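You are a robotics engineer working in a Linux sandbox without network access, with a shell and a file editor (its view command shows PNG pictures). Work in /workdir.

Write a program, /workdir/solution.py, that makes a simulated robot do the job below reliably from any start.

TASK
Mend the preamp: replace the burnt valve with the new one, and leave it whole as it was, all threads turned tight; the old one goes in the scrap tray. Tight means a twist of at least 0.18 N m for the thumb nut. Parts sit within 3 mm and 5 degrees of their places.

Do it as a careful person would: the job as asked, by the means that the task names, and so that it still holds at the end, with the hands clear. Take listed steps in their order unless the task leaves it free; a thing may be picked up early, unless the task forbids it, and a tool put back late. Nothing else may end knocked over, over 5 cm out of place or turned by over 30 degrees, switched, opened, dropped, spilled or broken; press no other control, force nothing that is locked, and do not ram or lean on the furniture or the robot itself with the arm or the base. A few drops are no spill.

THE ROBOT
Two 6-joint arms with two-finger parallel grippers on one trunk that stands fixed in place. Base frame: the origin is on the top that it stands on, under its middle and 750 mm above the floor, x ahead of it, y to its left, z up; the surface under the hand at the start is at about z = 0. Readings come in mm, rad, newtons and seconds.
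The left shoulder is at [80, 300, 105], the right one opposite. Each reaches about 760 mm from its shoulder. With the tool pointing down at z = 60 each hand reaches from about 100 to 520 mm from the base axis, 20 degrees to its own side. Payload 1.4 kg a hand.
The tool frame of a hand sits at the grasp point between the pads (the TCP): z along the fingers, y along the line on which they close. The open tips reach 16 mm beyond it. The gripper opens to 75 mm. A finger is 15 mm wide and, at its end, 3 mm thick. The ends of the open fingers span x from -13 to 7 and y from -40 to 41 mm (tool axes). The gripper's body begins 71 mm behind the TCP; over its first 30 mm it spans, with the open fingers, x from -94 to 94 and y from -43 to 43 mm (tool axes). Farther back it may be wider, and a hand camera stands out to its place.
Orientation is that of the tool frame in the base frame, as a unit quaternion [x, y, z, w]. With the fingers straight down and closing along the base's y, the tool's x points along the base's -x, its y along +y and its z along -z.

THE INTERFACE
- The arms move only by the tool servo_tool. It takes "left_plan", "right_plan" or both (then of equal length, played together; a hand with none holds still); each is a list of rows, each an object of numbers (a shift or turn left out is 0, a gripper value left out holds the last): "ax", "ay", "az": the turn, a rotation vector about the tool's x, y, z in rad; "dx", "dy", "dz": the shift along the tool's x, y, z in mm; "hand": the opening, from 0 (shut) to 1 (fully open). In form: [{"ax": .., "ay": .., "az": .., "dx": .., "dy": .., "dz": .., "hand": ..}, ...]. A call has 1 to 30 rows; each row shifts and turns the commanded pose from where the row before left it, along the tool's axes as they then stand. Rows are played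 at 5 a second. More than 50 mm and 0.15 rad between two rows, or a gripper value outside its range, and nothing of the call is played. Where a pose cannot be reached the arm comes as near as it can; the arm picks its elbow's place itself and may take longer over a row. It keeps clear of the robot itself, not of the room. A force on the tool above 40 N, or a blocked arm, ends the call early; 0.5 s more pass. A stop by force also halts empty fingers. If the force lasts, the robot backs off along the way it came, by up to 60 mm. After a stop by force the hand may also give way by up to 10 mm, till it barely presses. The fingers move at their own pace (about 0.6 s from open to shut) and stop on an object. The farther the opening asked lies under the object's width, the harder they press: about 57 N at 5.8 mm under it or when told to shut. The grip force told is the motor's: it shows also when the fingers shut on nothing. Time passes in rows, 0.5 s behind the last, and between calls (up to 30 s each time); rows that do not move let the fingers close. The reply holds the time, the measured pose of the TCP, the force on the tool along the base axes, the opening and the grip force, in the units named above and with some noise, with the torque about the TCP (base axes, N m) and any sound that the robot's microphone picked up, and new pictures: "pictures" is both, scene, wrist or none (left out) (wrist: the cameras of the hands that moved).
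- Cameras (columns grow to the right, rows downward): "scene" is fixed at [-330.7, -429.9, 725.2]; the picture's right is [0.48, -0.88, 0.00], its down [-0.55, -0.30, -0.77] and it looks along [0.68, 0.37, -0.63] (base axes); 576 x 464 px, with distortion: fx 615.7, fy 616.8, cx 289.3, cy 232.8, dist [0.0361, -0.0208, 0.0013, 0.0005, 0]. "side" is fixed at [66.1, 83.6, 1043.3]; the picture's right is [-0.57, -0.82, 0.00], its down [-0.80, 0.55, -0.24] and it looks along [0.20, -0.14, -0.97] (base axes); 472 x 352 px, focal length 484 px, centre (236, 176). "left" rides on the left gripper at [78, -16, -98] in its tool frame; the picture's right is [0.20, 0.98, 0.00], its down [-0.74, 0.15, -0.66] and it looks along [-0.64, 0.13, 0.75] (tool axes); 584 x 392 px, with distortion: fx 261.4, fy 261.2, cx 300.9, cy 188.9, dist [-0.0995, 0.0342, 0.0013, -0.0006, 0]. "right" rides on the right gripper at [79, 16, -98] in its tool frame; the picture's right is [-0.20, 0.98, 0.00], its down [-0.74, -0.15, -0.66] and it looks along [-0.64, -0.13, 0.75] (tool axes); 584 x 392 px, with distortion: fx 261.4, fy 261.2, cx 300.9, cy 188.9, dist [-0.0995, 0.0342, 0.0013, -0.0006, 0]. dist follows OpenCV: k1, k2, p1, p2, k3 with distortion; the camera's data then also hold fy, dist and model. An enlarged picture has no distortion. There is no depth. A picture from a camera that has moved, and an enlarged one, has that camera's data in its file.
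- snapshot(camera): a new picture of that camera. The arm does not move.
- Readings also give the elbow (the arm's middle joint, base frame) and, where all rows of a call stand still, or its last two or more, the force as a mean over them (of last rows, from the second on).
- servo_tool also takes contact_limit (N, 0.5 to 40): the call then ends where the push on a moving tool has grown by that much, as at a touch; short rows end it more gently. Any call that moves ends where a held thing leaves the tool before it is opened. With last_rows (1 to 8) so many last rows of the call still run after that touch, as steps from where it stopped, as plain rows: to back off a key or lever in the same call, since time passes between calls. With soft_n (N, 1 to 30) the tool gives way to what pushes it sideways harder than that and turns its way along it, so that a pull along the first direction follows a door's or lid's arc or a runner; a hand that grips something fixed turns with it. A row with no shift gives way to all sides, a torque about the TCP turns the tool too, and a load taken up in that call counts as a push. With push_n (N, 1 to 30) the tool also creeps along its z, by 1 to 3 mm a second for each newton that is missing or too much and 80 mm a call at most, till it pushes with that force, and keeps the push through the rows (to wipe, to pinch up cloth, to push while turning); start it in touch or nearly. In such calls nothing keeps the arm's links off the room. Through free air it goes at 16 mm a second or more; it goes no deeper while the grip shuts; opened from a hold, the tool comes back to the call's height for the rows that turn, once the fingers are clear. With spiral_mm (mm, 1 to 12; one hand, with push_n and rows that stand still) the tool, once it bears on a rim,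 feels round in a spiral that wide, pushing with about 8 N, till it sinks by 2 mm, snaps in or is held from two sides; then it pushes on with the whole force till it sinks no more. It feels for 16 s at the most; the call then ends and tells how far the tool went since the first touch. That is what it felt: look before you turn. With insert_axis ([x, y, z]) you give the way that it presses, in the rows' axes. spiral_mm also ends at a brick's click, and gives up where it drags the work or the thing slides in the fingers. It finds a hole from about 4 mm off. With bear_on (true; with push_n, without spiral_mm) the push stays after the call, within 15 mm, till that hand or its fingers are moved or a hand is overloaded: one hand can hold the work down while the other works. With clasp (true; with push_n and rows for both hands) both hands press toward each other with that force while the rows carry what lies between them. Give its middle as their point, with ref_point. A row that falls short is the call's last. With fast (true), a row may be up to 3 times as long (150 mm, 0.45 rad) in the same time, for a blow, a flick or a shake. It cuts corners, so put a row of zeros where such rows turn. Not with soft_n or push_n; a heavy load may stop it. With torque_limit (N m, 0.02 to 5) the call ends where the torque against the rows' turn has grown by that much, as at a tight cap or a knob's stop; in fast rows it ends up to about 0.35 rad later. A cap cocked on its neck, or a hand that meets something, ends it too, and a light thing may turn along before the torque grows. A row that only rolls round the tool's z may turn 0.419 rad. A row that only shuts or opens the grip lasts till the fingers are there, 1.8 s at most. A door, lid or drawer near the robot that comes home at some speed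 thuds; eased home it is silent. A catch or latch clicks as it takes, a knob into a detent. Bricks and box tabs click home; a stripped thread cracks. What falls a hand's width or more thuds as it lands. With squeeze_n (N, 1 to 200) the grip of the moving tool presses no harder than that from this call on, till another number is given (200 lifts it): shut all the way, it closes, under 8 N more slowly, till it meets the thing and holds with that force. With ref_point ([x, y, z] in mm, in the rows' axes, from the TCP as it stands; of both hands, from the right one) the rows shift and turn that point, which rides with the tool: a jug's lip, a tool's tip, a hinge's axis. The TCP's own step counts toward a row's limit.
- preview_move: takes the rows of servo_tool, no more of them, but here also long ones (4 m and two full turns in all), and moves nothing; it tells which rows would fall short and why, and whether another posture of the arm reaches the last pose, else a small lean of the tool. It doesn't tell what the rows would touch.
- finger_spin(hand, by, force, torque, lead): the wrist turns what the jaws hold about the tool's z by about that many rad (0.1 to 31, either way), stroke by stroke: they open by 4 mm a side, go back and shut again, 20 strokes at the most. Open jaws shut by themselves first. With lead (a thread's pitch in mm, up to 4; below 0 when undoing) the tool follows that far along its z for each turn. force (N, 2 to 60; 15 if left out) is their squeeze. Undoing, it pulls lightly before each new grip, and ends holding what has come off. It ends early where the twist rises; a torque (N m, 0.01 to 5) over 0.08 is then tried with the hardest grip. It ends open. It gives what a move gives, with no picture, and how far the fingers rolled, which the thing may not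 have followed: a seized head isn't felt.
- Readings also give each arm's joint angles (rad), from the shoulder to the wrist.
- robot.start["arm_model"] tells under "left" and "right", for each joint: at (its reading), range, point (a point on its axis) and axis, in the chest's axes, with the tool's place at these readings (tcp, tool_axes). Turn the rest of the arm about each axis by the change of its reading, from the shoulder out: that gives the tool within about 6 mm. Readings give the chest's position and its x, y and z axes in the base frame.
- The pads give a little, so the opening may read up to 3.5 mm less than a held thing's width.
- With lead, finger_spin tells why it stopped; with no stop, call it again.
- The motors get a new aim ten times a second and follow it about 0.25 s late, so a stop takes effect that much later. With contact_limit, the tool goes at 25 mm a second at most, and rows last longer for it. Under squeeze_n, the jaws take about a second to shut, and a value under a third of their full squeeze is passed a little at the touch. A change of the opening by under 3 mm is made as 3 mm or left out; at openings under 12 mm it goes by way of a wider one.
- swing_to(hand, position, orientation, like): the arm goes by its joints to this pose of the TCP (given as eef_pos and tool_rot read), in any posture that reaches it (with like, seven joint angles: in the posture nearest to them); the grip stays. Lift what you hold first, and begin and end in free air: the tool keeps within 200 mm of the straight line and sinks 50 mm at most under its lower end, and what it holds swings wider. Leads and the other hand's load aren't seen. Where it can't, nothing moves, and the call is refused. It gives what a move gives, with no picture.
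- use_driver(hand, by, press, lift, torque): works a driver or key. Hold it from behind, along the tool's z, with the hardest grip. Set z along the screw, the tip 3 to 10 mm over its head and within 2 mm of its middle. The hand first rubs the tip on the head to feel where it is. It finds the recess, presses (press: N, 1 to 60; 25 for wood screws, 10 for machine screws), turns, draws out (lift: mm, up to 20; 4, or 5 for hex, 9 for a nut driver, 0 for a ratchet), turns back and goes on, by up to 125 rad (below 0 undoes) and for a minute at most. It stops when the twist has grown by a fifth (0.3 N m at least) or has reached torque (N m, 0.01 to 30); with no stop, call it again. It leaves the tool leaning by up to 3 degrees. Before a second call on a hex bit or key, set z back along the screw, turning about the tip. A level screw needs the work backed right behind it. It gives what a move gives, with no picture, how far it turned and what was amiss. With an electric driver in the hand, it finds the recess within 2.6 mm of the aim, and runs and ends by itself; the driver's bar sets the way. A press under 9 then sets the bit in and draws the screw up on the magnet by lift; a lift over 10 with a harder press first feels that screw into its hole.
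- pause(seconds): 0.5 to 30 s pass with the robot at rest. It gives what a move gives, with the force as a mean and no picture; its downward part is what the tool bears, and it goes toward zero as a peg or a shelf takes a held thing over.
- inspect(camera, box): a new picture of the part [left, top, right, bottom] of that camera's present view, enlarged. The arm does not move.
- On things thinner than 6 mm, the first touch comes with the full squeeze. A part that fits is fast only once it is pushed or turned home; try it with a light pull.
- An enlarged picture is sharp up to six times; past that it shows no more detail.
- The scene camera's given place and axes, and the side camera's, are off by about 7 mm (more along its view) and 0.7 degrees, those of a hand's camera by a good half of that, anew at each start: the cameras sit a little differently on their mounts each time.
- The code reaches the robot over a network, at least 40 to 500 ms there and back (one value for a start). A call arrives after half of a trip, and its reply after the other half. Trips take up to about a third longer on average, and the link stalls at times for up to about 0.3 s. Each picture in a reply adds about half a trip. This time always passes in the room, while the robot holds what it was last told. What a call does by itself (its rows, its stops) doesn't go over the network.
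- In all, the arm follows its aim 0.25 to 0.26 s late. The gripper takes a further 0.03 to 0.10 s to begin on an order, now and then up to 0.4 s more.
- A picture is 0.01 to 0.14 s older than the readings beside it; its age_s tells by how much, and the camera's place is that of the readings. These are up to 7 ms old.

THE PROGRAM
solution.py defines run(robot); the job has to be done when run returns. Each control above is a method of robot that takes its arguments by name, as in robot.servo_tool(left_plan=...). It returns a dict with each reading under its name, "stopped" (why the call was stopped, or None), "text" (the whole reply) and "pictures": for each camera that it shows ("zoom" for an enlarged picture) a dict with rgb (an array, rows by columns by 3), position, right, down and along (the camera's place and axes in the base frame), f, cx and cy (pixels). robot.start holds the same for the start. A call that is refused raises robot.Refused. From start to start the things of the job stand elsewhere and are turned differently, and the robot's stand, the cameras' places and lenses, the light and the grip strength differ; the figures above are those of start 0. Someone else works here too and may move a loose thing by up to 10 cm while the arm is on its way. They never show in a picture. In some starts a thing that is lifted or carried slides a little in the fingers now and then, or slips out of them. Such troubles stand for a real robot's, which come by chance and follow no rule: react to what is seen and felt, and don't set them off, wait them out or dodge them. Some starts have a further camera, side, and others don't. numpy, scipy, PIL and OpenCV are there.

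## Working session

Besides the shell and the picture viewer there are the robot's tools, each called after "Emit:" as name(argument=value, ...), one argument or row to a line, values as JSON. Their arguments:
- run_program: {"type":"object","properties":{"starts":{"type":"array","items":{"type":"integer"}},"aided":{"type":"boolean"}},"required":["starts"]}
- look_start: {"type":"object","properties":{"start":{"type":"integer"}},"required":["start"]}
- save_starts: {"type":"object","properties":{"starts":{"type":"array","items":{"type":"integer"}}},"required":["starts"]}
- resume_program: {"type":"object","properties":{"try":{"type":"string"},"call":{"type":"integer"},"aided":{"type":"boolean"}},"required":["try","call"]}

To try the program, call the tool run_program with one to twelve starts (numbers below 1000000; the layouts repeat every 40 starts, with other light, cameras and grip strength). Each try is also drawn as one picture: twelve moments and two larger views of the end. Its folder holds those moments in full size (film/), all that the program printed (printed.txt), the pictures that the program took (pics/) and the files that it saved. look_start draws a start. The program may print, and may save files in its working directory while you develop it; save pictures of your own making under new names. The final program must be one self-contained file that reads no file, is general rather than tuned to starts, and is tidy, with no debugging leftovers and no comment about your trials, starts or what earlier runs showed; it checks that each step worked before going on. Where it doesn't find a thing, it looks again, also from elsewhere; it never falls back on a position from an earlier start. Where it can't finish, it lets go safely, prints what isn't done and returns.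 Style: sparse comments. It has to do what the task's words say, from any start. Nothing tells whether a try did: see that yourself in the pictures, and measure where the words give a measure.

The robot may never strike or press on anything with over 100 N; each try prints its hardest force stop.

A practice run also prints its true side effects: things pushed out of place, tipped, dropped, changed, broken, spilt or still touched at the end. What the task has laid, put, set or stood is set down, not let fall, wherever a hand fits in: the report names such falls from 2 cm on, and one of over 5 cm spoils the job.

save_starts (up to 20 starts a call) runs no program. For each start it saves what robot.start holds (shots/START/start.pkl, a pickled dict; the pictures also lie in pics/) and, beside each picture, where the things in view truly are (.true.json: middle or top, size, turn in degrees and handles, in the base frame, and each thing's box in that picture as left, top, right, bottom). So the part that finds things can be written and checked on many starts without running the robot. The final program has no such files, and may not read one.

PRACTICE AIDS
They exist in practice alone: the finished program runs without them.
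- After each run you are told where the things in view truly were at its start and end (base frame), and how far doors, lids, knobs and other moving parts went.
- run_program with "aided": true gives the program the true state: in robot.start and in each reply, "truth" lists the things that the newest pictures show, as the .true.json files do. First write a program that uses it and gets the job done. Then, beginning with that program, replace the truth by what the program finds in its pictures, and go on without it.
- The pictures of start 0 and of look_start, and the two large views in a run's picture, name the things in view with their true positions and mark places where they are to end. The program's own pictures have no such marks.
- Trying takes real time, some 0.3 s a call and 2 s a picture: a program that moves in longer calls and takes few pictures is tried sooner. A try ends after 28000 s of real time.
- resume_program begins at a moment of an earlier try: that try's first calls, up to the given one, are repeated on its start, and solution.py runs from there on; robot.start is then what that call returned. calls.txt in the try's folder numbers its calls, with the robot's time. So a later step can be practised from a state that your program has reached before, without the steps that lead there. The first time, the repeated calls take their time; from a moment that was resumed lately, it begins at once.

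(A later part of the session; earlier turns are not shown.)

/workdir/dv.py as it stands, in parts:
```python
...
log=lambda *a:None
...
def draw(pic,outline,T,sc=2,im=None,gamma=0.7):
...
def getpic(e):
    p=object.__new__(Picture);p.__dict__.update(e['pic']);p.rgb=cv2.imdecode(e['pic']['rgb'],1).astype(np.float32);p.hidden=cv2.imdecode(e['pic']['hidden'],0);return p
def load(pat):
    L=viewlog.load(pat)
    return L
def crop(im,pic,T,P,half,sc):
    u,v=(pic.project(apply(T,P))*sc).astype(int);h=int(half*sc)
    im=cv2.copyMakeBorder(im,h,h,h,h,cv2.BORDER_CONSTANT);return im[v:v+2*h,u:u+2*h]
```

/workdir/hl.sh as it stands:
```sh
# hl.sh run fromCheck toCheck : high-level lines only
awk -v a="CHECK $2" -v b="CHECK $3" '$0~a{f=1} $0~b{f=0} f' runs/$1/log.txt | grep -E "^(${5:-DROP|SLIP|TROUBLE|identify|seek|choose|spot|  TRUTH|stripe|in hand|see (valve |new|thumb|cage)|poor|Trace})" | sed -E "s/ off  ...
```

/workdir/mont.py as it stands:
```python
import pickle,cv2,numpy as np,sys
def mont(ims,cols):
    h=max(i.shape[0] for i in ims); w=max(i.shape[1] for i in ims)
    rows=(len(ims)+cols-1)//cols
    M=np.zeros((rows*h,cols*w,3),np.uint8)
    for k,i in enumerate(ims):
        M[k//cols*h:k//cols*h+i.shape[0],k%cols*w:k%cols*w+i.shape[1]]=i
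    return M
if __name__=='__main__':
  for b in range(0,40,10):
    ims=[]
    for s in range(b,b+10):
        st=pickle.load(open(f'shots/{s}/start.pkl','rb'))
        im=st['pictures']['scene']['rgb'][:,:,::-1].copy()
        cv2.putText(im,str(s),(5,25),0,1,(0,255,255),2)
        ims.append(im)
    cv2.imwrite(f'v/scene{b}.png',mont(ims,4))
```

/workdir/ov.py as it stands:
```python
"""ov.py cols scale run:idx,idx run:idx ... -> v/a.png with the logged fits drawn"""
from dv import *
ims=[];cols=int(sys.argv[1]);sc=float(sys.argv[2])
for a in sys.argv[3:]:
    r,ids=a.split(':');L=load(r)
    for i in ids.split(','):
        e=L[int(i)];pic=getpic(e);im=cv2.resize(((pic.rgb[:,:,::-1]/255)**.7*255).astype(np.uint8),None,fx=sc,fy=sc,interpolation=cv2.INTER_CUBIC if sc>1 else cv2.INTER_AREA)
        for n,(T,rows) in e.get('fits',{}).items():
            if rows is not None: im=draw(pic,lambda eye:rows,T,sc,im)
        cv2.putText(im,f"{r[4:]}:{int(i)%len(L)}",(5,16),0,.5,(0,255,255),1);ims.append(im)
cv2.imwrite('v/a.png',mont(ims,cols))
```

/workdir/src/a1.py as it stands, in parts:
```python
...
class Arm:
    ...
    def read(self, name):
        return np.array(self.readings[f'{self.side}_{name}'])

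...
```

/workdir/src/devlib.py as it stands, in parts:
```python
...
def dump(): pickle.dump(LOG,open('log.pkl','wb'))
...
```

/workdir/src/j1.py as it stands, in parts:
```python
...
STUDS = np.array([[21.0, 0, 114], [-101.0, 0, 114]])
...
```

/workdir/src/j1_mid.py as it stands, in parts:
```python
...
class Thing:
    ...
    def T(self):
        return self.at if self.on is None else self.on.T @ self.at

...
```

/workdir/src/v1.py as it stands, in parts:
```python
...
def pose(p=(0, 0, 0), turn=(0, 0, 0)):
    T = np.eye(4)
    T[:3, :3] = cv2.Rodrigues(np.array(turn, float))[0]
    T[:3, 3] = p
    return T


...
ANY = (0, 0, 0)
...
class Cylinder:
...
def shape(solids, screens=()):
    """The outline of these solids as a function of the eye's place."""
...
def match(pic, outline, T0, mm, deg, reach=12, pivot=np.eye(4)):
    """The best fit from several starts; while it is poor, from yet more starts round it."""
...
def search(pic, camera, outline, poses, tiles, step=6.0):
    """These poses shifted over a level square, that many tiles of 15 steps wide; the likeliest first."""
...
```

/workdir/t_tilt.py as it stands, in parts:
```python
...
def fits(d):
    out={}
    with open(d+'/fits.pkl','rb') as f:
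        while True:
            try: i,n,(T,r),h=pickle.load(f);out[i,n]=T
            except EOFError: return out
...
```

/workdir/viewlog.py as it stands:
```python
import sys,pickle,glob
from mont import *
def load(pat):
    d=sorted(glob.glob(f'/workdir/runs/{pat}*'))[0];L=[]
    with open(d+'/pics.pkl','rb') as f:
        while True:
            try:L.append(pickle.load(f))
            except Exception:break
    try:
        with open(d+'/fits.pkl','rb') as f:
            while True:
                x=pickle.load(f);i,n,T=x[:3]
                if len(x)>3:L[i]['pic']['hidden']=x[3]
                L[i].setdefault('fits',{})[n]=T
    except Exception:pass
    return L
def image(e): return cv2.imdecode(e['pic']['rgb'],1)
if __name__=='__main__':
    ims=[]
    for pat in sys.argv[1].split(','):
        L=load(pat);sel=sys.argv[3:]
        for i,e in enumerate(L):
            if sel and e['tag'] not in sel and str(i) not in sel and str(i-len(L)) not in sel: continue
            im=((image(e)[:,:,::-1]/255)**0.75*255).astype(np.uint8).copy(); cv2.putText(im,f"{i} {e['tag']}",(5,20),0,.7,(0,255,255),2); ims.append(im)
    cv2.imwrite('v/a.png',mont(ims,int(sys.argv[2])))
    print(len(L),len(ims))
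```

```bash
cd /workdir && cat src/a1.py
```

```text
# ---------------------------------------------------------------- the arms

# A finger's outline in the tool frame, with the jaws shut; the left hand is the mirror image.
FINGERS = np.array([
    [[5.6, -23.7, -69.9], [7.0, -22.2, -49.8], [7.3, -6.7, -13.2], [7.2, -2.1, 13.0],
     [6.5, 0.1, 14.7], [-5.9, 0.5, 13.1], [-45.0, -1.5, -30.4]],
    [[6.3, 25.7, -62.1], [6.6, 25.5, -54.9], [6.6, 7.9, -12.9], [6.4, 3.2, 13.6],
     [6.0, 0.6, 16.5], [-8.6, 0.0, 10.3], [-45.0, 2.2, -30.3]]])
FINGER_EDGES = ((1, 2), (2, 3), (3, 5), (5, 6), (2, 6), (1, 6), (4, 7), (6, 8), (5, 7))
RAILS = np.array([[[6.6, -11.5, -64.6], [6.6, -5.5, -64.6]], [[-0.7, 6.0, -71.2], [-0.5, 24.0, -71.3]]])
MOUNTS = {'right': pose([78.6, 16.3, -98.3], rad([-29.51, -36.24, 96.81])),
          'left': pose([78.6, -16.3, -98.7], rad([-34.34, -27.98, 74.72]))}
OPEN = 75.0
TIP = 15.0
STICTION = rad([0.4, 0.8, 0.8, 0.5, 0.5, 0.6])
LAG = rad([0.28, 0.6, 0.62, 0.4, 0.38, 0.45])
STIFFNESS = np.array([80.0, 80, 80, 10, 10, 10])
SHAKE = (1.5, -1.35, 1.2, -1.05, 0.95, -0.85, 0.75, -0.65, 0.55, -0.45, 0.3, 0)


class Trouble(Exception):
    """A step has gone wrong and may be tried again."""


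class Stuck(Exception):
    """The job cannot be finished."""


def hand_pose(p, yaw, lean=0.0):
    """Fingers down at p, the camera looking along yaw; the fingers lean toward that bearing."""
    return pose(p, Z * yaw) @ pose(turn=-Y * lean) @ pose(turn=Y * np.pi)


def hand_yaw(T):
    return yaw_of(T @ pose(turn=Y * np.pi))


def blend(A, B, share):
    out = A @ pose(turn=turn_of(inv(A) @ B) * share)
    out[:3, 3] = A[:3, 3] + (B[:3, 3] - A[:3, 3]) * share
    return out


class Arm:
    def __init__(self, robot, side, readings):
        self.robot, self.side, self.readings = robot, side, readings
        model, chest = robot.start['arm_model'][side], np.array(robot.start['chest position'])
        self.used = [i for i, axis in enumerate(model['axis']) if norm(axis) > 0.5]
        self.zero = np.array(model['at'])[self.used]
        self.low, self.high = (np.array(model['range'])[self.used] + rad([1.2, -1.2])).T
        # Past these angles the arm would meet the camera mast or fold on to its own shoulder.
        self.low[0], self.high[0], self.high[2] = rad([-84, 84, 143])
        self.pivots = np.array(model['point'])[self.used] + chest
        self.axes = unit(np.array(model['axis'])[self.used])
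        self.home = frame(model['tool_axes'], np.array(model['tcp']) + chest)
        self.mirror = np.array([1, 1 if side == 'right' else -1, 1])
        self.mount, self.lens = MOUNTS[side], Picture(robot.start['pictures'][side])
        self.offset = np.zeros(6)
        self.aim, self.holds, self.hemmed, self.sightings = self.q, 0.0, False, []

    def read(self, name):
        return np.array(self.readings[f'{self.side}_{name}'])

    q = property(lambda self: self.read('joint angles')[self.used])
    width = property(lambda self: float(self.read('width')))
    tool = T = property(lambda self: self.forward(self.q + self.offset))
    camera = property(lambda self: self.tool @ self.mount)

    def chain(self, q):
        T, points, axes = np.eye(4), [], []
        for point, axis, angle in zip(self.pivots, self.axes, q - self.zero):
            points.append(apply(T, point))
            axes.append(T[:3, :3] @ axis)
            T = T @ pose(point, axis * angle) @ pose(-point)
        return T @ self.home, np.array(points), np.array(axes)

    def forward(self, q):
        return self.chain(q)[0]

    def solve(self, T, near=None, point=(0, 0, 0)):
        """Motor angles for the true pose T. At a joint's end the point keeps its place and the tool leans."""
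        q = np.clip(self.aim if near is None else near, self.low, self.high)
        for _ in range(40):
            now, points, axes = self.chain(q + self.offset)
            p = apply(now, point)
            miss = np.r_[apply(T, point) - p, 25 * turn_of(T @ inv(now))]
            J = np.vstack([np.cross(axes, p - points).T, 25 * axes.T])
            free = np.ones(6, bool)
            for _ in range(3):
                step = np.linalg.solve((J * free).T @ (J * free) + 2 * np.eye(6), (J * free).T @ miss)
                free &= ~(((q <= self.low) & (step < 0)) | ((q >= self.high) & (step > 0)))
            before, q = q, np.clip(q + step * min(1, 0.35 / (np.abs(step).max() + 1e-12)), self.low, self.high)
            if np.abs(q - before).max() < 2e-5:
                break
        return q

    def shortfall(self, T):
        """How far the arm stays from T: degrees of lean, and as many again for each mm."""
        off = inv(T) @ self.forward(self.solve(T, self.zero) + self.offset)
        return np.degrees(norm(turn_of(off))) + norm(off[:3, 3])

    def call(self, name, **options):
        try:
            reply = getattr(self.robot, name)(**options)
        except self.robot.Refused as why:
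            self.aim = self.q
            raise Trouble(f'the robot refuses a call ({why})') from why
        self.readings.update({k: v for k, v in reply.items() if k.startswith(('left_', 'right_'))})
        return reply

    def play(self, aims, opening=None, **options):
        """Lead the motors' aim through these joint angles, after setting the jaws; returns the last reply."""
        rows = [] if opening is None else [{'hand': float(np.clip(opening / OPEN, 0, 1))}]
        T, pace = self.forward(self.aim), 3 if options.get('fast') else 1
        for q in aims:
            goal = self.forward(q)
            whole = inv(T) @ goal
            n = int(max(norm(whole[:3, 3]) / 48, norm(turn_of(whole)) / 0.146) / pace) + 1
            for after in [blend(T, goal, k / n) for k in range(1, n)] + [goal]:
                step, T = inv(T) @ after, after
                rows.append(dict(zip(('dx', 'dy', 'dz', 'ax', 'ay', 'az'),
                                     np.r_[step[:3, 3], turn_of(step)].tolist())))
            self.aim = q
        if opening:
            self.holds = 0.0
        for k in range(0, len(rows), 30):
            reply = self.call('servo_tool', **{f'{self.side}_plan': rows[k:k + 30]}, **options)
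            self.hemmed = 'out of reach' in reply['text']
            reply['cut'] = bool(reply['stopped']) or self.hemmed
            if reply['cut']:
                self.aim = self.q
                break
        if self.holds and reply['stopped']:
            self.call('pause', seconds=1)
        if self.width < self.holds - 8:
            self.holds = 0.0
            raise Trouble('a thing slipped out of the fingers')
        if reply['cut'] and 'torque_limit' not in options:
            raise Trouble(f'the {self.side} arm is stopped on its way')
        return reply

    def route(self, poses, step=30.0, turn=0.13, point=(0, 0, 0), since=None):
        """Joint angles along straight lines through these true poses."""
        q, T, out = self.q, self.tool if since is None else since, []
        for goal in poses:
            whole = inv(T) @ goal
            n = int(max(norm(whole[:3, 3]) / step, norm(turn_of(whole)) / turn)) + 1
            for k in range(1, n + 1):
                q = self.solve(blend(T, goal, k / n), q, point)
                out.append(q)
            T = goal
        return out

    def led(self, path):
        """The aims that make the motors follow this path despite their friction."""
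        out, before, lead = [], self.q, np.clip((self.aim - self.q) / LAG, -1, 1)
        for q in path:
            lead = np.clip(lead + (q - before) / rad(0.1), -1, 1)
            out.append(np.clip(q + lead * LAG, self.low - rad(0.9), self.high + rad(0.9)))
            before = q
        return out

    def move(self, *poses, step=30.0, turn=0.13, point=(0, 0, 0), free=True, **options):
        """Follow the poses. In free air, what the joints miss is put down to their sag."""
        path = self.route(poses, step, turn, point)
        reply = self.play(self.led(path), **options)
        if free and not reply['cut']:
            log('miss %.1f' % norm((self.forward(path[-1] + self.offset) - self.tool)[:3, 3]))  #D
            if norm((self.forward(path[-1] + self.offset) - self.tool)[:3, 3]) > 18:
                raise Trouble(f'the {self.side} hand is held up by something')
            self.aim = self.aim + 0.35 * np.clip(self.q - path[-1], -STICTION, STICTION)
        return reply

    def press(self, T, force):
        """Hold the pose, bear straight down with about this force and ease off again."""
        q = self.solve(T, self.q)
        tool, points, axes = self.chain(q + self.offset)
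        push = -np.cross(axes, tool[:3, 3] - points)[:, 2] * force / 1000 / STIFFNESS
        shares = (0, 0.2, 0.4, 0.55, 0.7, 0.8, 0.9, 1, 1, 1, 1, 0.8, 0.6, 0.4, 0.2, 0.1)
        return self.play([np.clip(q + push * share, self.low, self.high) for share in shares])

    def settle(self, T, within=0.8, tries=4, point=(0, 0, 0)):
        """Shake the joints down on to T, making up for sag but not for an obstacle; returns the distance left."""
        goal, before, sag = self.solve(T, point=point), np.inf, 0
        for _ in range(tries):
            self.play([np.clip(goal + STICTION * a * (1, 1, -1, 1, 1, 1), self.low - rad(0.9),
                               self.high + rad(0.9)) for a in SHAKE])
            miss = norm(apply(self.tool, point) - apply(self.forward(goal + self.offset), point))
            log('settle %.1f' % miss)  #D
            if miss < within:
                break
            if miss > max(3, 0.75 * before):
                self.aim = self.aim - sag
                break
            before, sag = miss, (0.9 if miss > 2 else 0.5) * (self.q - goal)
            self.aim = self.aim + sag
        return miss

    def grip(self, opening, squeeze=200):
        return self.play([], opening, squeeze_n=squeeze)

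    def bearing(self, p):
        return np.arctan2(*(np.array(p) - self.pivots[0])[1::-1])

    def box(self, P, zoom):
        """The part of the picture, smaller by zoom, around a point in the camera's frame."""
        half = self.lens.size / zoom / 2
        centre = np.clip(self.lens.project(np.array(P)), half, self.lens.size - half)
        return np.r_[centre - half, centre + half]

    def fingers(self):
        return (FINGERS + np.array([-1, 1])[:, None, None] * Y * self.width / 2) * self.mirror

    def points(self, opening):
        """Points all over the hand, in the tool frame."""
        parts = [Box((-94, -43, -101), (94, 43, -71), ANY).points(), Box((-50, -62, -75), (10, 62, -66), ANY).points()]
        for finger, side in zip(FINGERS, (-1, 1)):
            corners = np.vstack([finger, [[7, 0, -66], [-45, 0, -66]]]) + side * Y * opening / 2
            parts += [np.linspace(corners[i], corners[j], 7) for i, j in FINGER_EDGES]
        return np.vstack(parts) * self.mirror

    def picture(self, box=None):
        if box is None:
            reply = self.robot.snapshot(camera=self.side)
        else:
            reply = self.robot.inspect(camera=self.side, box=[int(v) for v in box])
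        return Picture(next(iter(reply['pictures'].values())))

    def masked(self, pic, things=()):
        """Mark where the hand and these things hide the view."""
        parts = [np.array([[7, -62, -64], [7, 40, -64], [0, 62, -70], [25, 62, -100], [25, -62, -100]]) * self.mirror]
        for finger in self.fingers():
            y = finger[4, 1]
            root = [[7, y, -13], [7, y, -70], [-45, y, -70], [6, finger[0, 1], -72]]
            parts += [np.vstack([finger[2:], root[:1]]), np.vstack([finger[[0, 1, 2, 6]], root])]
        pic.hidden[:] = 0
        for points in parts + [apply(inv(self.tool) @ thing.T, thing.points) for thing in things]:
            pic.hide(apply(inv(self.mount), points))
        return pic

    def find_camera(self):
        """Measure how the camera sits on its mount from the outline of the open fingers, if that shows."""
        parts = [line(a, b, a - 20 * Z, DARK, 1.2) for a, b in RAILS * self.mirror]
        for finger in self.fingers():
            parts += [line(a, b, finger.mean(0), DARK, 2.2) for a, b in zip(finger, finger[1:])]
        rows = np.vstack(parts)
        pic, stated = self.picture(), inv(MOUNTS[self.side])
        starts = []
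        for depth in (-7, 0, 7):
            for T in shifted(pic, lambda eye: rows, pose(Z * depth) @ stated, 20, 2):
                starts.append(pose(apply(T, (0, 0, -25)) - apply(stated, (0, 0, -25))) @ stated)
        best = max((fit(pic, lambda eye: rows, stated, 12, 0.8, pose(MOUNTS[self.side][:3, 3]),
                        (10, 8, 6, 4, 3, 2, 2), T) for T in starts), key=lambda f: f.count)
        if best.share > 0.7:
            self.mount = inv(best.T)
        return best.share > 0.7

    def calibrate(self, name, seen):
        """Find the joints' offsets that make all views of the things on the table agree."""
        if any(name == known and np.abs(q - self.q).max() < 0.08 for known, q, _ in self.sightings[-1:]):
            return
        self.sightings = self.sightings[-13:] + [(name, self.q, self.mount @ seen)]

        def misses(degrees):
            out, before = [degrees / (1, 1, 1, 4, 4, 4)], {}
            for known, q, S in self.sightings:
                tool = self.forward(q + rad(degrees))
                yaw = yaw_of(tool @ S)
                p = tool[:3, 3] - apply(pose(turn=Z * yaw), inv(S)[:3, 3])
                out.append(np.r_[(tool @ S)[:2, 2] / rad(0.8), p[2] / 2])
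                if known in before:
                    was, turned = before[known]
                    out.append(np.r_[(p - was)[:2] / 2.5, wrap(yaw - turned, np.pi / 2) / rad(0.6)])
                before[known] = p, yaw
            return np.concatenate(out)

        rough = least_squares(misses, np.degrees(self.offset), loss='soft_l1', max_nfev=8).x
        self.offset = rad(least_squares(misses, rough, loss='cauchy', f_scale=2, max_nfev=6).x)

    def level(self, seen):
        """Correct the joints' offsets by a thing that stands upright on the table; returns where it stands."""
        loose = np.array([1.0, 1.0, 1.0, 2.0, 1.5, 1.0])
        for _ in range(3):
            T, points, axes = self.chain(self.q + self.offset)
            thing = T @ self.mount @ seen
            miss = np.r_[np.cross(thing[:3, 2], Z)[:2], -thing[2, 3]]
            J = np.vstack([axes[:, :2].T, np.cross(axes, thing[:3, 3] - points)[:, 2]]) * loose
            self.offset = self.offset + loose * (np.linalg.pinv(J) @ miss)
        return self.camera @ seen
```

```bash
cd /workdir && python3 ov.py 2 1.3 031_start263:108,109,145,162 && sh hl.sh 031_start263 tight1 tight0 170 'SLIP|TROUBLE|feel|pull|nut at' | head -60; grep -E "^(in hand|see preamp)" runs/031_start263/log.txt | sed -n 1,12p | cut -c1-220
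```

```text
feel 0 [-0.18 -0.3 -0.15]
feel 2 [-0.83 0.07 -0.33]
feel 3.5 [-0.65 -1.84 -0.04]
feel 5 [-1. -2.35 0.14]
feel 0 [ 0.11 0.21 -0.12]
feel 2 [-2.13 -0.71 -0.11]
feel 3.5 [-0.96 -1.78 0.01]
feel 5 [ 0.55 -2.11 0.16]
feel 0 [ 0.03 0.68 -0.19]
feel 2 [-1.54 -1.12 0.04]
feel 3.5 [-0.28 -1. 0.39]
feel 5 [-0.42 -1.25 -0.13]
feel 0 [-0.8 -0.29 0.31]
feel 2 [-1.84 -1.12 0.3 ]
feel 3.5 [ 0.55 -1.26 0.33]
feel 5 [ 0.87 -0.95 0.3 ]
TROUBLE Trouble('the thumb nut does not go in')
feel 0 [ 0.6 -1.24 0.86]
feel 2 [-3.14 -1.61 0.63]
feel 3.5 [-1.58 -0.27 0.56]
feel 5 [-0.45 -0.06 0.38]
feel 0 [1.01 0.07 0.33]
feel 2 [-2.6 -1.55 0.28]
feel 3.5 [-2.36 -0.76 -0.15]
feel 5 [-0.71 2.44 -6.93]
nut at [ 21.48 -1.86 119.76]
pull 0.5204910863212717
see preamp right 6 0.92 257 [ 227.82 -142.55    0.  ] -93.34 tool in it [ 20.92  -0.24 163.12] off [ 0.    0.42  0.46  2.12  1.07 -1.3 ]
see preamp right 7 0.95 202 [ 227.86 -142.45   -0.  ] -93.35 tool in it [ 20.96  -0.28 163.13] off [ 0.    0.42  0.46  2.12  1.05 -1.3 ]
see preamp right 8 0.94 190 [ 227.13 -143.03   -0.  ] -93.70 tool in it [ 20.81   0.46 132.56] off [ 0.    0.56  0.64  2.16  0.84 -1.29]
see preamp right 9 0.95 190 [ 226.88 -142.92    0.  ] -93.62 tool in it [ 22.14   0.35 136.38] off [ 0.    0.49  0.55  2.17  0.81 -1.29]
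see preamp right 10 0.95 191 [ 227.96 -143.38   -0.  ] -93.77 tool in it [ 20.99   0.27 138.66] off [ 0.    0.44  0.49  2.07  0.96 -1.29]
in hand thumb nut 11 10 1.00 40 [ 1.17 -0.43 19.4 ] axis [-0.35  0.11]
see preamp right 12 0.99 228 [ 227.06 -145.09   -0.  ] -93.91 tool in it [   4.38 -117.84  162.98] off [ 0.    0.64  1.06  2.36  0.99 -1.07]
see preamp right 14 0.85 396 [ 226.48 -143.31   -0.  ] -93.73 tool in it [-100.55    2.01  165.89] off [ 0.    0.31  0.64  2.33  1.02 -1.19]
see preamp right 15 0.85 342 [ 225.18 -143.21   -0.  ] -93.68 tool in it [-100.54    2.68  165.77] off [ 0.    0.34  0.67  2.42  0.83 -1.19]
see preamp right 16 0.86 304 [ 226.25 -142.04    0.  ] -93.52 tool in it [-100.85   -0.25  133.01] off [ 0.    0.47  0.7   2.33  1.21 -1.16]
see preamp right 17 0.86 308 [ 226.69 -142.73    0.  ] -93.76 tool in it [-103.29   -1.59  136.29] off [ 0.    0.39  0.63  2.33  1.22 -1.16]
see preamp right 18 0.85 303 [ 226.61 -143.27    0.  ] -93.85 tool in it [-101.45    0.05  137.53] off [ 0.    0.45  0.68  2.37  1.23 -1.16]
```

View /workdir/v/a.png

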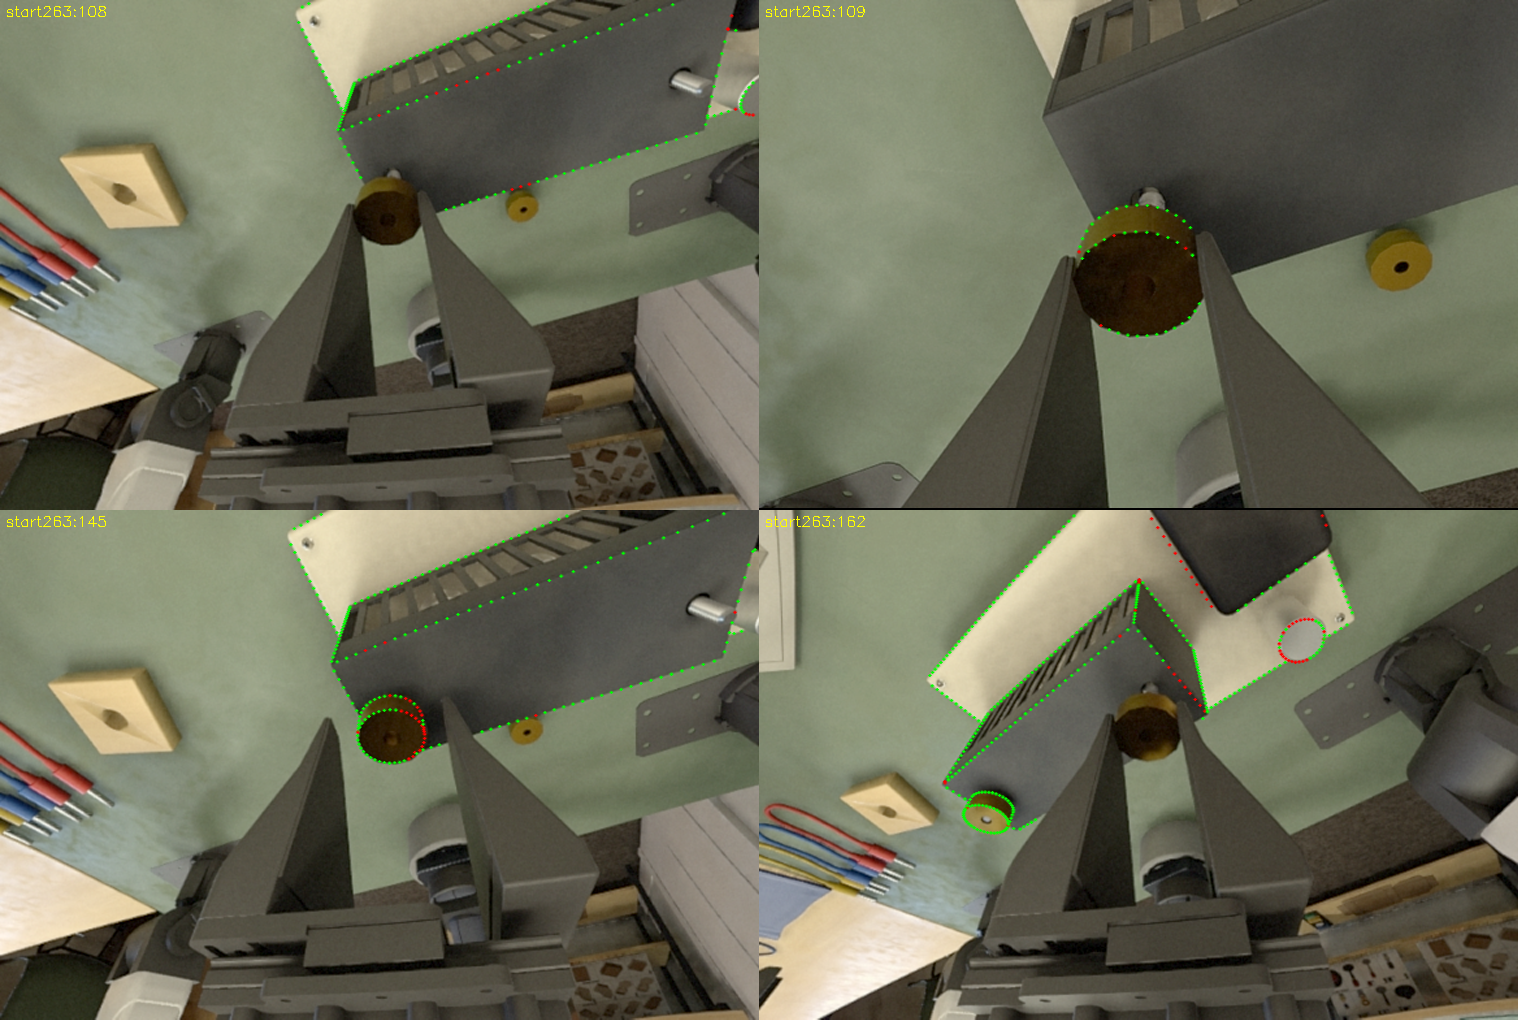

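```bash
cd /workdir && for r in runs/031_*; do echo $r; grep -E "^(cage at|cage ends|measure cage)" $r/log.txt | cut -c1-150; done; grep -n "TRUTH" runs/031_start263/log.txt | sed -E "s/\('(scrap tray|valve holder|valve|new valve|burnt valve)'[^)]*\),? ?//g" | cut -c1-260 | head -30; cat dbg.py 2>/dev/null | head -80; cat mk.sh
```

```text
runs/031_start231
cage at [-40.16   0.09  36.32]
cage at [-40.49   0.66  36.31]
measure cage 68 1.00 90 [-38.47   0.85  36.22] [-0.01  0.25  0.19]
cage ends [-0.04  0.48]
runs/031_start239
cage at [-44.84   1.82  37.07]
cage at [-46.16   2.65  37.46]
measure cage 74 0.93 82 [-39.77   2.13  35.79] [ 1.05 -0.2   0.08]
cage ends [ 0.   -0.42]
runs/031_start250
cage at [-40.51  -0.18  36.23]
cage at [-40.06  -0.18  36.83]
measure cage 70 0.96 81 [-39.48   0.27  36.65] [-0.16  0.13  0.03]
cage ends [0.51 0.8 ]
runs/031_start263
cage at [-40.55  -0.09  36.54]
cage at [-40.79   0.14  36.88]
measure cage 70 1.00 82 [-39.4    0.46  36.55] [-0.23  0.02  0.06]
cage ends [0.52 0.57]
runs/031_start275
cage at [-40.87   0.27  36.97]
cage at [-40.19   0.44  36.7 ]
measure cage 76 1.00 81 [-38.72   0.82  36.73] [0.11 0.04 0.03]
cage ends [0.68 0.77]
runs/031_start298
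measure cage 28 0.95 120 [-40.42   0.68  35.61] [ 0.22 -0.01  0.15]
cage at [-39.91  -0.14  36.26]
cage at [-40.86   0.06  36.13]
measure cage 79 1.00 97 [-39.86   0.51  36.2 ] [-0.15  0.06  0.11]
cage ends [0.13 0.27]
110:  TRUTH [('preamp', [237.0, -142.0, 64.0], -94.0, 0), ('valve cage', [240.0, -102.0, 75.0], -94.0, 0), ('thumb nut', [244.0, -41.0, 121.0], -94.0, 0), ('thumb nut', [118.0, -105.0, 8.0], -116.0, 0), ]
461:  TRUTH [('preamp', [237.0, -142.0, 64.0], -94.0, 0), ('valve cage', [241.0, -101.0, 75.0], -94.0, 0), ('thumb nut', [237.0, 28.0, 8.0], -59.0, 180), ('thumb nut', [118.0, -105.0, 8.0], -116.0, 0), ]
491:  TRUTH [('preamp', [237.0, -142.0, 64.0], -94.0, 0), ('valve cage', [241.0, -101.0, 75.0], -94.0, 0), ('thumb nut', [237.0, 29.0, 8.0], -67.0, 180), ('thumb nut', [118.0, -105.0, 8.0], -116.0, 0), ]
523:  TRUTH [('preamp', [237.0, -142.0, 64.0], -94.0, 0), ('valve cage', [241.0, -101.0, 75.0], -94.0, 0), ('thumb nut', [262.0, 91.0, 138.0], 80.0, 101), ('thumb nut', [118.0, -105.0, 8.0], -116.0, 0), ]
543:  TRUTH [('preamp', [237.0, -142.0, 64.0], -94.0, 0), ('valve cage', [241.0, -101.0, 75.0], -94.0, 0), ('thumb nut', [230.0, 104.0, 14.0], -109.0, 90), ('thumb nut', [118.0, -105.0, 8.0], -116.0, 0), ]
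556:  TRUTH [('preamp', [237.0, -142.0, 64.0], -94.0, 0), ('valve cage', [241.0, -101.0, 75.0], -94.0, 0), ('thumb nut', [230.0, 104.0, 14.0], -109.0, 90), ('thumb nut', [118.0, -105.0, 8.0], -116.0, 0), ]
592:  TRUTH [('preamp', [237.0, -142.0, 64.0], -94.0, 0), ('valve cage', [241.0, -101.0, 75.0], -94.0, 0), ('thumb nut', [260.0, 104.0, 8.0], 178.0, 0), ('thumb nut', [118.0, -105.0, 8.0], -116.0, 0), ]
768:  TRUTH [('preamp', [237.0, -142.0, 64.0], -94.0, 0), ('valve cage', [241.0, -101.0, 75.0], -94.0, 0), ('thumb nut', [168.0, 48.0, 8.0], -154.0, 0), ('thumb nut', [118.0, -105.0, 8.0], -116.0, 0), ]
1131:  TRUTH [('preamp', [237.0, -142.0, 64.0], -94.0, 0), ('valve cage', [241.0, -101.0, 75.0], -93.0, 0), ('thumb nut', [243.0, -41.0, 121.0], -95.0, 0), ('thumb nut', [121.0, -103.0, 8.0], -116.0, 0), ]
cat src/v1.py src/a1.py src/dbg.py src/j1.py src/$1.py > solution.py; python3 -m py_compile solution.py; date
```

```bash
cd /workdir && cat src/dbg.py; cat ov.py; ls runs/031_start263 | head; ls runs | tail -50 | tr '\n' ' '; du -sh runs; df -h /workdir | tail -1
```

```text
# ---- development only
import pickle,time,os,json
np.set_printoptions(precision=2,suppress=True,linewidth=220)
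T00=time.time()
def log(*a):
    with open('log.txt','a') as f: print(*a,file=f)
_call=Arm.call
NCALL=[0]
def _dcall(self,name,**kw):
    r=_call(self,name,**kw);NCALL[0]+=1
    extra=[l for l in r['text'].split('\n') if not l.startswith(('left_','right_','t:','chest','left joints','right joints','stops so far'))]
    o=' '.join(f"{k[:5]}={len(v) if k.endswith('plan') else v}" for k,v in kw.items() if v is not False)
    if self.side+'_width' in r: log(' ',NCALL[0],o,'t',r['t'],'rt %d'%(time.time()-T00),self.tool[:3,3].round(1),'F',self.read('contact_force'),'T',self.read('ft_torque'),'w',self.width,self.read('finger_force'),'lag',np.degrees(self.aim-self.q).round(1),r['stopped'] or '',extra or '')
    if self.side+'_width' in r:
        with open('calls.jsonl','a') as f: f.write(json.dumps(dict(n=NCALL[0],side=self.side,q=self.q.tolist(),aim=self.aim.tolist(),F=self.read('contact_force').tolist(),T=self.read('ft_torque').tolist(),cut=bool(r['stopped'])))+'\n')
    return r
Arm.call=_dcall
_pic=Arm.picture
TAG=[''];NPIC=[0]
def _dpic(self,box=None):
    p=_pic(self,box);NCALL[0]+=1
    d={k:v for k,v in p.__dict__.items()}
    d['rgb']=cv2.imencode('.png',p.rgb.astype(np.uint8))[1];d['hidden']=cv2.imencode('.png',p.hidden)[1]
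    p.index=NPIC[0];NPIC[0]+=1
    with open('pics.pkl','ab') as f: pickle.dump(dict(tag=TAG[0],pic=d,side=self.side,q=self.q,offset=self.offset.copy(),mount=self.mount,tool=self.tool,width=self.width,call=NCALL[0]),f)
    return p
Arm.picture=_dpic
def note(pic,name,T,outline=None):
    with open('fits.pkl','ab') as f: pickle.dump((pic.index,name,(T,outline(inv(T)[:3,3]) if outline else None),cv2.imencode('.png',pic.hidden)[1]),f)
def tru(arm,names=('thumb nut','valve cage','valve','burnt valve','preamp','valve holder','scrap tray'),camera='scene'):
    r=arm.robot.snapshot(camera=camera);NCALL[0]+=1
    log('  TRUTH',[(t['name'],t['centre'],t['yaw'],t['tilt']) for t in r.get('truth',[]) if t['name'] in names])
class _P(pickle.Pickler):
    def persistent_id(self,o):
        if o is self.robot: return 'robot'
        if isinstance(o,type) and globals().get(o.__name__) is o: return o.__name__
class _U(pickle.Unpickler):
    def persistent_load(self,k): return self.robot if k=='robot' else globals()[k]
def _flat(o,seen):
    if type(o).__name__ in ('Job','Arm','Picture','Thing','Part','Nut','Valve','Box','Cylinder','Placed','Dome') :
        if id(o) in seen: return ('@ref',id(o))
        seen[id(o)]=1
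        return ('@obj',id(o),type(o).__name__,{k:_flat(v,seen) for k,v in o.__dict__.items() if k!='robot'})
    if isinstance(o,list): return [_flat(v,seen) for v in o]
    if isinstance(o,dict): return {k:_flat(v,seen) for k,v in o.items() if k not in('pictures','truth')}
    return o
def _unflat(o,seen,robot):
    if isinstance(o,tuple) and o and isinstance(o[0],str) and o[0]=='@ref': return seen[o[1]]
    if isinstance(o,tuple) and o and isinstance(o[0],str) and o[0]=='@obj':
        x=object.__new__(globals()[o[2]]);seen[o[1]]=x;x.robot=robot
        x.__dict__.update({k:_unflat(v,seen,robot) for k,v in o[3].items()});return x
    if isinstance(o,list): return [_unflat(v,seen,robot) for v in o]
    if isinstance(o,dict): return {k:_unflat(v,seen,robot) for k,v in o.items()}
    return o
def checkpoint(job,name):
    TAG[0]=name;log('CHECK',name,'call',NCALL[0])
    pickle.dump((_flat(job,{}),NCALL[0]),open(f'ck_{name}.pkl','wb'))
def restore(robot,path):
    o,NCALL[0]=pickle.load(open(path,'rb'));job=_unflat(o,{},robot)
    job.right.readings=job.left.readings
    return job
def guarded(f):
    def run(robot):
        try: f(robot)
        except Exception as e:
            import traceback;log(traceback.format_exc());print('EXC',repr(e)[:150])
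    return run
"""ov.py cols scale run:idx,idx run:idx ... -> v/a.png with the logged fits drawn"""
from dv import *
ims=[];cols=int(sys.argv[1]);sc=float(sys.argv[2])
for a in sys.argv[3:]:
    r,ids=a.split(':');L=load(r)
    for i in ids.split(','):
        e=L[int(i)];pic=getpic(e);im=cv2.resize(((pic.rgb[:,:,::-1]/255)**.7*255).astype(np.uint8),None,fx=sc,fy=sc,interpolation=cv2.INTER_CUBIC if sc>1 else cv2.INTER_AREA)
        for n,(T,rows) in e.get('fits',{}).items():
            if rows is not None: im=draw(pic,lambda eye:rows,T,sc,im)
        cv2.putText(im,f"{r[4:]}:{int(i)%len(L)}",(5,16),0,.5,(0,255,255),1);ims.append(im)
cv2.imwrite('v/a.png',mont(ims,cols))
calls.jsonl
calls.txt
ck_cage.pkl
ck_caged.pkl
ck_laid.pkl
ck_nut0.pkl
ck_nut1.pkl
ck_open.pkl
ck_plugged.pkl
ck_start.pkl
023_start5 023_start8 024_start104 024_start105 024_start108 024_start110 024_start113 024_start115 024_start118 024_start5 025_start101 025_start102 025_start103 025_start107 025_start111 025_start114 025_start116 025_start117 025_start119 025_start5 026_start0 027_start101 027_start107 027_start114 027_start120 027_start121 027_start5 028_start114 029_start100 029_start103 029_start108 029_start113 029_start115 029_start118 030_start204 030_start217 030_start226 030_start231 030_start239 030_start250 030_start263 030_start275 030_start282 030_start298 031_start231 031_start239 031_start250 031_start263 031_start275 031_start298 12G	runs
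/dev/vda        252G   16G   67G  19% /
```

```bash
cd /workdir && cat dv.py; ls -d runs/02[4-9]* runs/031* | while read r; do test -f $r/fits.pkl && echo -n "$r "; done
```

```text
import pickle,glob,sys
exec(open('/workdir/src/v1.py').read()+open('/workdir/src/a1.py').read()+open('/workdir/src/j1.py').read())
log=lambda *a:None
from mont import mont
np.set_printoptions(precision=2,suppress=True,linewidth=170)
def toolpose(rd,side):
    T=np.eye(4);T[:3,:3]=Rotation.from_quat(rd[side+'_tool_rot']).as_matrix();T[:3,3]=rd[side+'_eef_pos'];return T
def draw(pic,outline,T,sc=2,im=None,gamma=0.7):
    if im is None:
        im=cv2.resize(((pic.rgb[:,:,::-1]/255)**gamma*255).astype(np.uint8),None,fx=sc,fy=sc,interpolation=cv2.INTER_CUBIC)
    rows,uv,n=in_picture(pic,outline(inv(T)[:3,3]),T)
    if len(rows)==0: return im
    o,c=seek_edges(pic,rows,uv,n,2)
    for p,a,b in zip(uv,o,c):
        q=((p+0.5)*sc-0.5)*16
        cv2.circle(im,(int(q[0]),int(q[1])),16,(0,255,0) if abs(a)<1 and b>0.15 else (0,0,255),-1,cv2.LINE_AA,4)
    return im
def logs(pat): return pickle.load(open(glob.glob(f'/workdir/runs/{pat}/log.pkl')[0],'rb'))
NOM={'right':pose([78.6,16.3,-98.3],rad([-29.51,-36.24,96.81])),'left':pose([78.6,-16.3,-98.7],rad([-34.34,-27.98,74.72]))}
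_V,_G=pickle.load(open('/workdir/fing.pkl','rb'))
def mount(side,s):
    x=[g[2] for g in _G if g[:2]==(side,s)][0];return NOM[side]@pose(x[:3],x[3:])
def hide_hand(pic,M,w,side):
    m=np.array([1,1 if side=='right' else -1,1])
    for a,sg in((_V[:7],-1),(_V[7:14],1)):
        for idx in ((2,3,4,5,6),(0,1,2,6)):
            pic.hide(apply(inv(M),(np.vstack([a[list(idx)]]+([[[7,0,-70],[-45,0,-70],[6,sg*25,-72]]] if 0 in idx else [[[7,0,-13]]]))+sg*Y*w/2)*m))
    pic.hide(apply(inv(M),np.array([[7,-62,-64],[7,0,-64],[0,62,-70],[25,62,-100],[25,-62,-100]])*m))
def truth_pose(tr,name='preamp'):
    t=[t for t in tr if t['name']==name][0];return pose(t['centre'][:2]+[0],Z*rad(t['yaw']))
def bundle(views,make,p,sig,reaches=(4,3,2,2),pose_sig=(5,2),verbose=True):
    """views: [pics,T]; make(p)->solids,screens"""
    p=np.array(p,float);p0=p.copy();sig=np.array(sig,float);n=len(p)
    for reach in reaches:
        H=np.diag(1/sig**2);g=-(p-p0)/sig**2;keep=[];allr=[]
        for v in views:
            T=v[1];eye=inv(T)[:3,3];sol,scr=make(p)
            base=[s.outline(eye) for s in sol]
            vis=np.concatenate([~blocked(b[:,:3],eye,[o for o in list(sol)+list(scr) if o is not s]) for b,s in zip(base,sol)])
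            rows=np.vstack(base);dP=[]
            for k in range(n):
                for h in (1e-3,-1e-3):
                    pp=p.copy();pp[k]+=h;r2=np.vstack([s.outline(eye) for s in make(pp)[0]])
                    if r2.shape==rows.shape:dP.append((r2[:,:3]-rows[:,:3])/h);break
                else:dP.append(0*rows[:,:3])
            JJ=[];oo=[];cc=[]
            for pic in v[0]:
                r,uv,nn=in_picture(pic,np.c_[rows,np.arange(len(rows))][vis],T);idx=r[:,12].astype(int);r=r[:,:12]
                if len(r)==0:continue
                o,c=seek_edges(pic,r,uv,nn,reach)
                J=[((pic.project(apply(T,r[:,:3]+0.01*d[idx]))-uv)*nn).sum(1)/0.01 for d in dP]
                J+=[((pic.project(apply(T@pose(d[:3],d[3:]),r[:,:3]))-uv)*nn).sum(1)/d.sum() for d in np.diag([.01]*3+[1e-4]*3)]
                JJ.append(np.array(J).T);oo.append(o);cc.append(c)
            J=np.vstack(JJ);o=np.concatenate(oo);c=np.concatenate(cc)
            w=c/(1+(o/(reach/3))**2)**2;allr.append(o[c>.3])
            A=J.T@(J*w[:,None]);b=J.T@(w*o)
            Ai=np.linalg.inv(A[n:,n:]+np.diag(1/np.r_[[pose_sig[0]]*3,[rad(pose_sig[1])]*3]**2))
            H+=A[:n,:n]-A[:n,n:]@Ai@A[n:,:n];g+=b[:n]-A[:n,n:]@Ai@b[n:];keep.append((Ai,A[n:,:n],b[n:]))
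        d=np.linalg.solve(H,g);p+=d
        for v,(Ai,B,b) in zip(views,keep):
            x=Ai@(b-B@d);v[1]=v[1]@pose(x[:3],x[3:])
    if verbose:print('mad',np.median(np.abs(np.concatenate(allr))),'\n',p,'\n',np.sqrt(np.diag(np.linalg.inv(H)))*0.3)
    return p
def onplane(pic,T,uv,z):
    C=inv(T);d=pic.rays(uv)@C[:3,:3].T;return C[:3,3]+d*((z-C[2,3])/d[:,2])[:,None]
import viewlog
def getpic(e):
    p=object.__new__(Picture);p.__dict__.update(e['pic']);p.rgb=cv2.imdecode(e['pic']['rgb'],1).astype(np.float32);p.hidden=cv2.imdecode(e['pic']['hidden'],0);return p
def load(pat):
    L=viewlog.load(pat)
    return L
def crop(im,pic,T,P,half,sc):
    u,v=(pic.project(apply(T,P))*sc).astype(int);h=int(half*sc)
    im=cv2.copyMakeBorder(im,h,h,h,h,cv2.BORDER_CONSTANT);return im[v:v+2*h,u:u+2*h]
runs/024_start104 runs/024_start105 runs/024_start108 runs/024_start110 runs/024_start113 runs/024_start115 runs/024_start118 runs/024_start5 runs/025_start101 runs/025_start102 runs/025_start103 runs/025_start107 runs/025_start111 runs/025_start114 runs/025_start116 runs/025_start117 runs/025_start119 runs/025_start5 runs/026_start0 runs/027_start101 runs/027_start107 runs/027_start114 runs/027_start120 runs/027_start121 runs/027_start5 runs/029_start100 runs/029_start103 runs/029_start108 runs/029_start113 runs/029_start115 runs/029_start118 runs/031_start231 runs/031_start239 runs/031_start250 runs/031_start263 runs/031_start275 runs/031_start298 
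```

```bash
cd /workdir && cat > t_stud.py <<'EOF'
from dv import *
import re,os
data=[]
for r in sorted(glob.glob('runs/02[4-9]*')+glob.glob('runs/031*')):
    if not os.path.exists(r+'/fits.pkl'): continue
    lines=open(r+'/log.txt').read().split('\n');L=None
    for i,l in enumerate(lines):
        if not l.startswith('range'): continue
        seq=[x for x in lines[i+1:i+120] if re.match('see preamp|in hand thumb|feel|align|stroke|TROUBLE|nut at|measure',x)]
        if len(seq)<3 or not seq[0].startswith('see preamp right') or not seq[1].startswith('in hand'): continue
        L=L or load(r[5:])
        feels=[]
        for x in seq:
            if x.startswith(('nut at','TROUBLE')): break
            if x.startswith('feel'): feels.append(x.split()[1])
        pairs=[]
        for a,b in zip(seq,seq[1:]):
            if a.startswith(('feel','TROUBLE')): break
            if a.startswith('see preamp right') and b.startswith('in hand'):
                ea,eb=L[int(a.split()[3])],L[int(b.split()[4])]
                pairs.append((ea['fits']['preamp'][0],eb['pic'],eb['fits']['thumb nut'],ea['pic']))
        p=np.array(re.search(r'tool in it \[([^\]]*)\]',seq[0])[1].split(),float)
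        data.append((r[5:],int(p[0]<-40),feels,pairs))
pickle.dump(data,open('stud.pkl','wb'));print(len(data))
EOF
python3 t_stud.py; cat > t_stud2.py <<'EOF'
from dv import *
data=pickle.load(open('stud.pkl','rb'));ims=[]
for r,k,feels,pairs in data[::2]:
    T,p,(Tn,rows),_=pairs[0];pic=getpic({'pic':p})
    S=T@pose(STUDS[k]);sc=3
    im=draw(pic,shape([Cylinder(0,0,3,0,14,ANY)]),S,sc)
    im=crop(im,pic,S,Z*7,32,sc).copy();cv2.putText(im,f"{r[9:]}/{k} {' '.join(feels)[:10]}",(2,12),0,.4,(0,255,255),1);ims.append(im)
cv2.imwrite('v/a.png',mont(ims,8))
EOF
python3 t_stud2.py
```

```text
56
```

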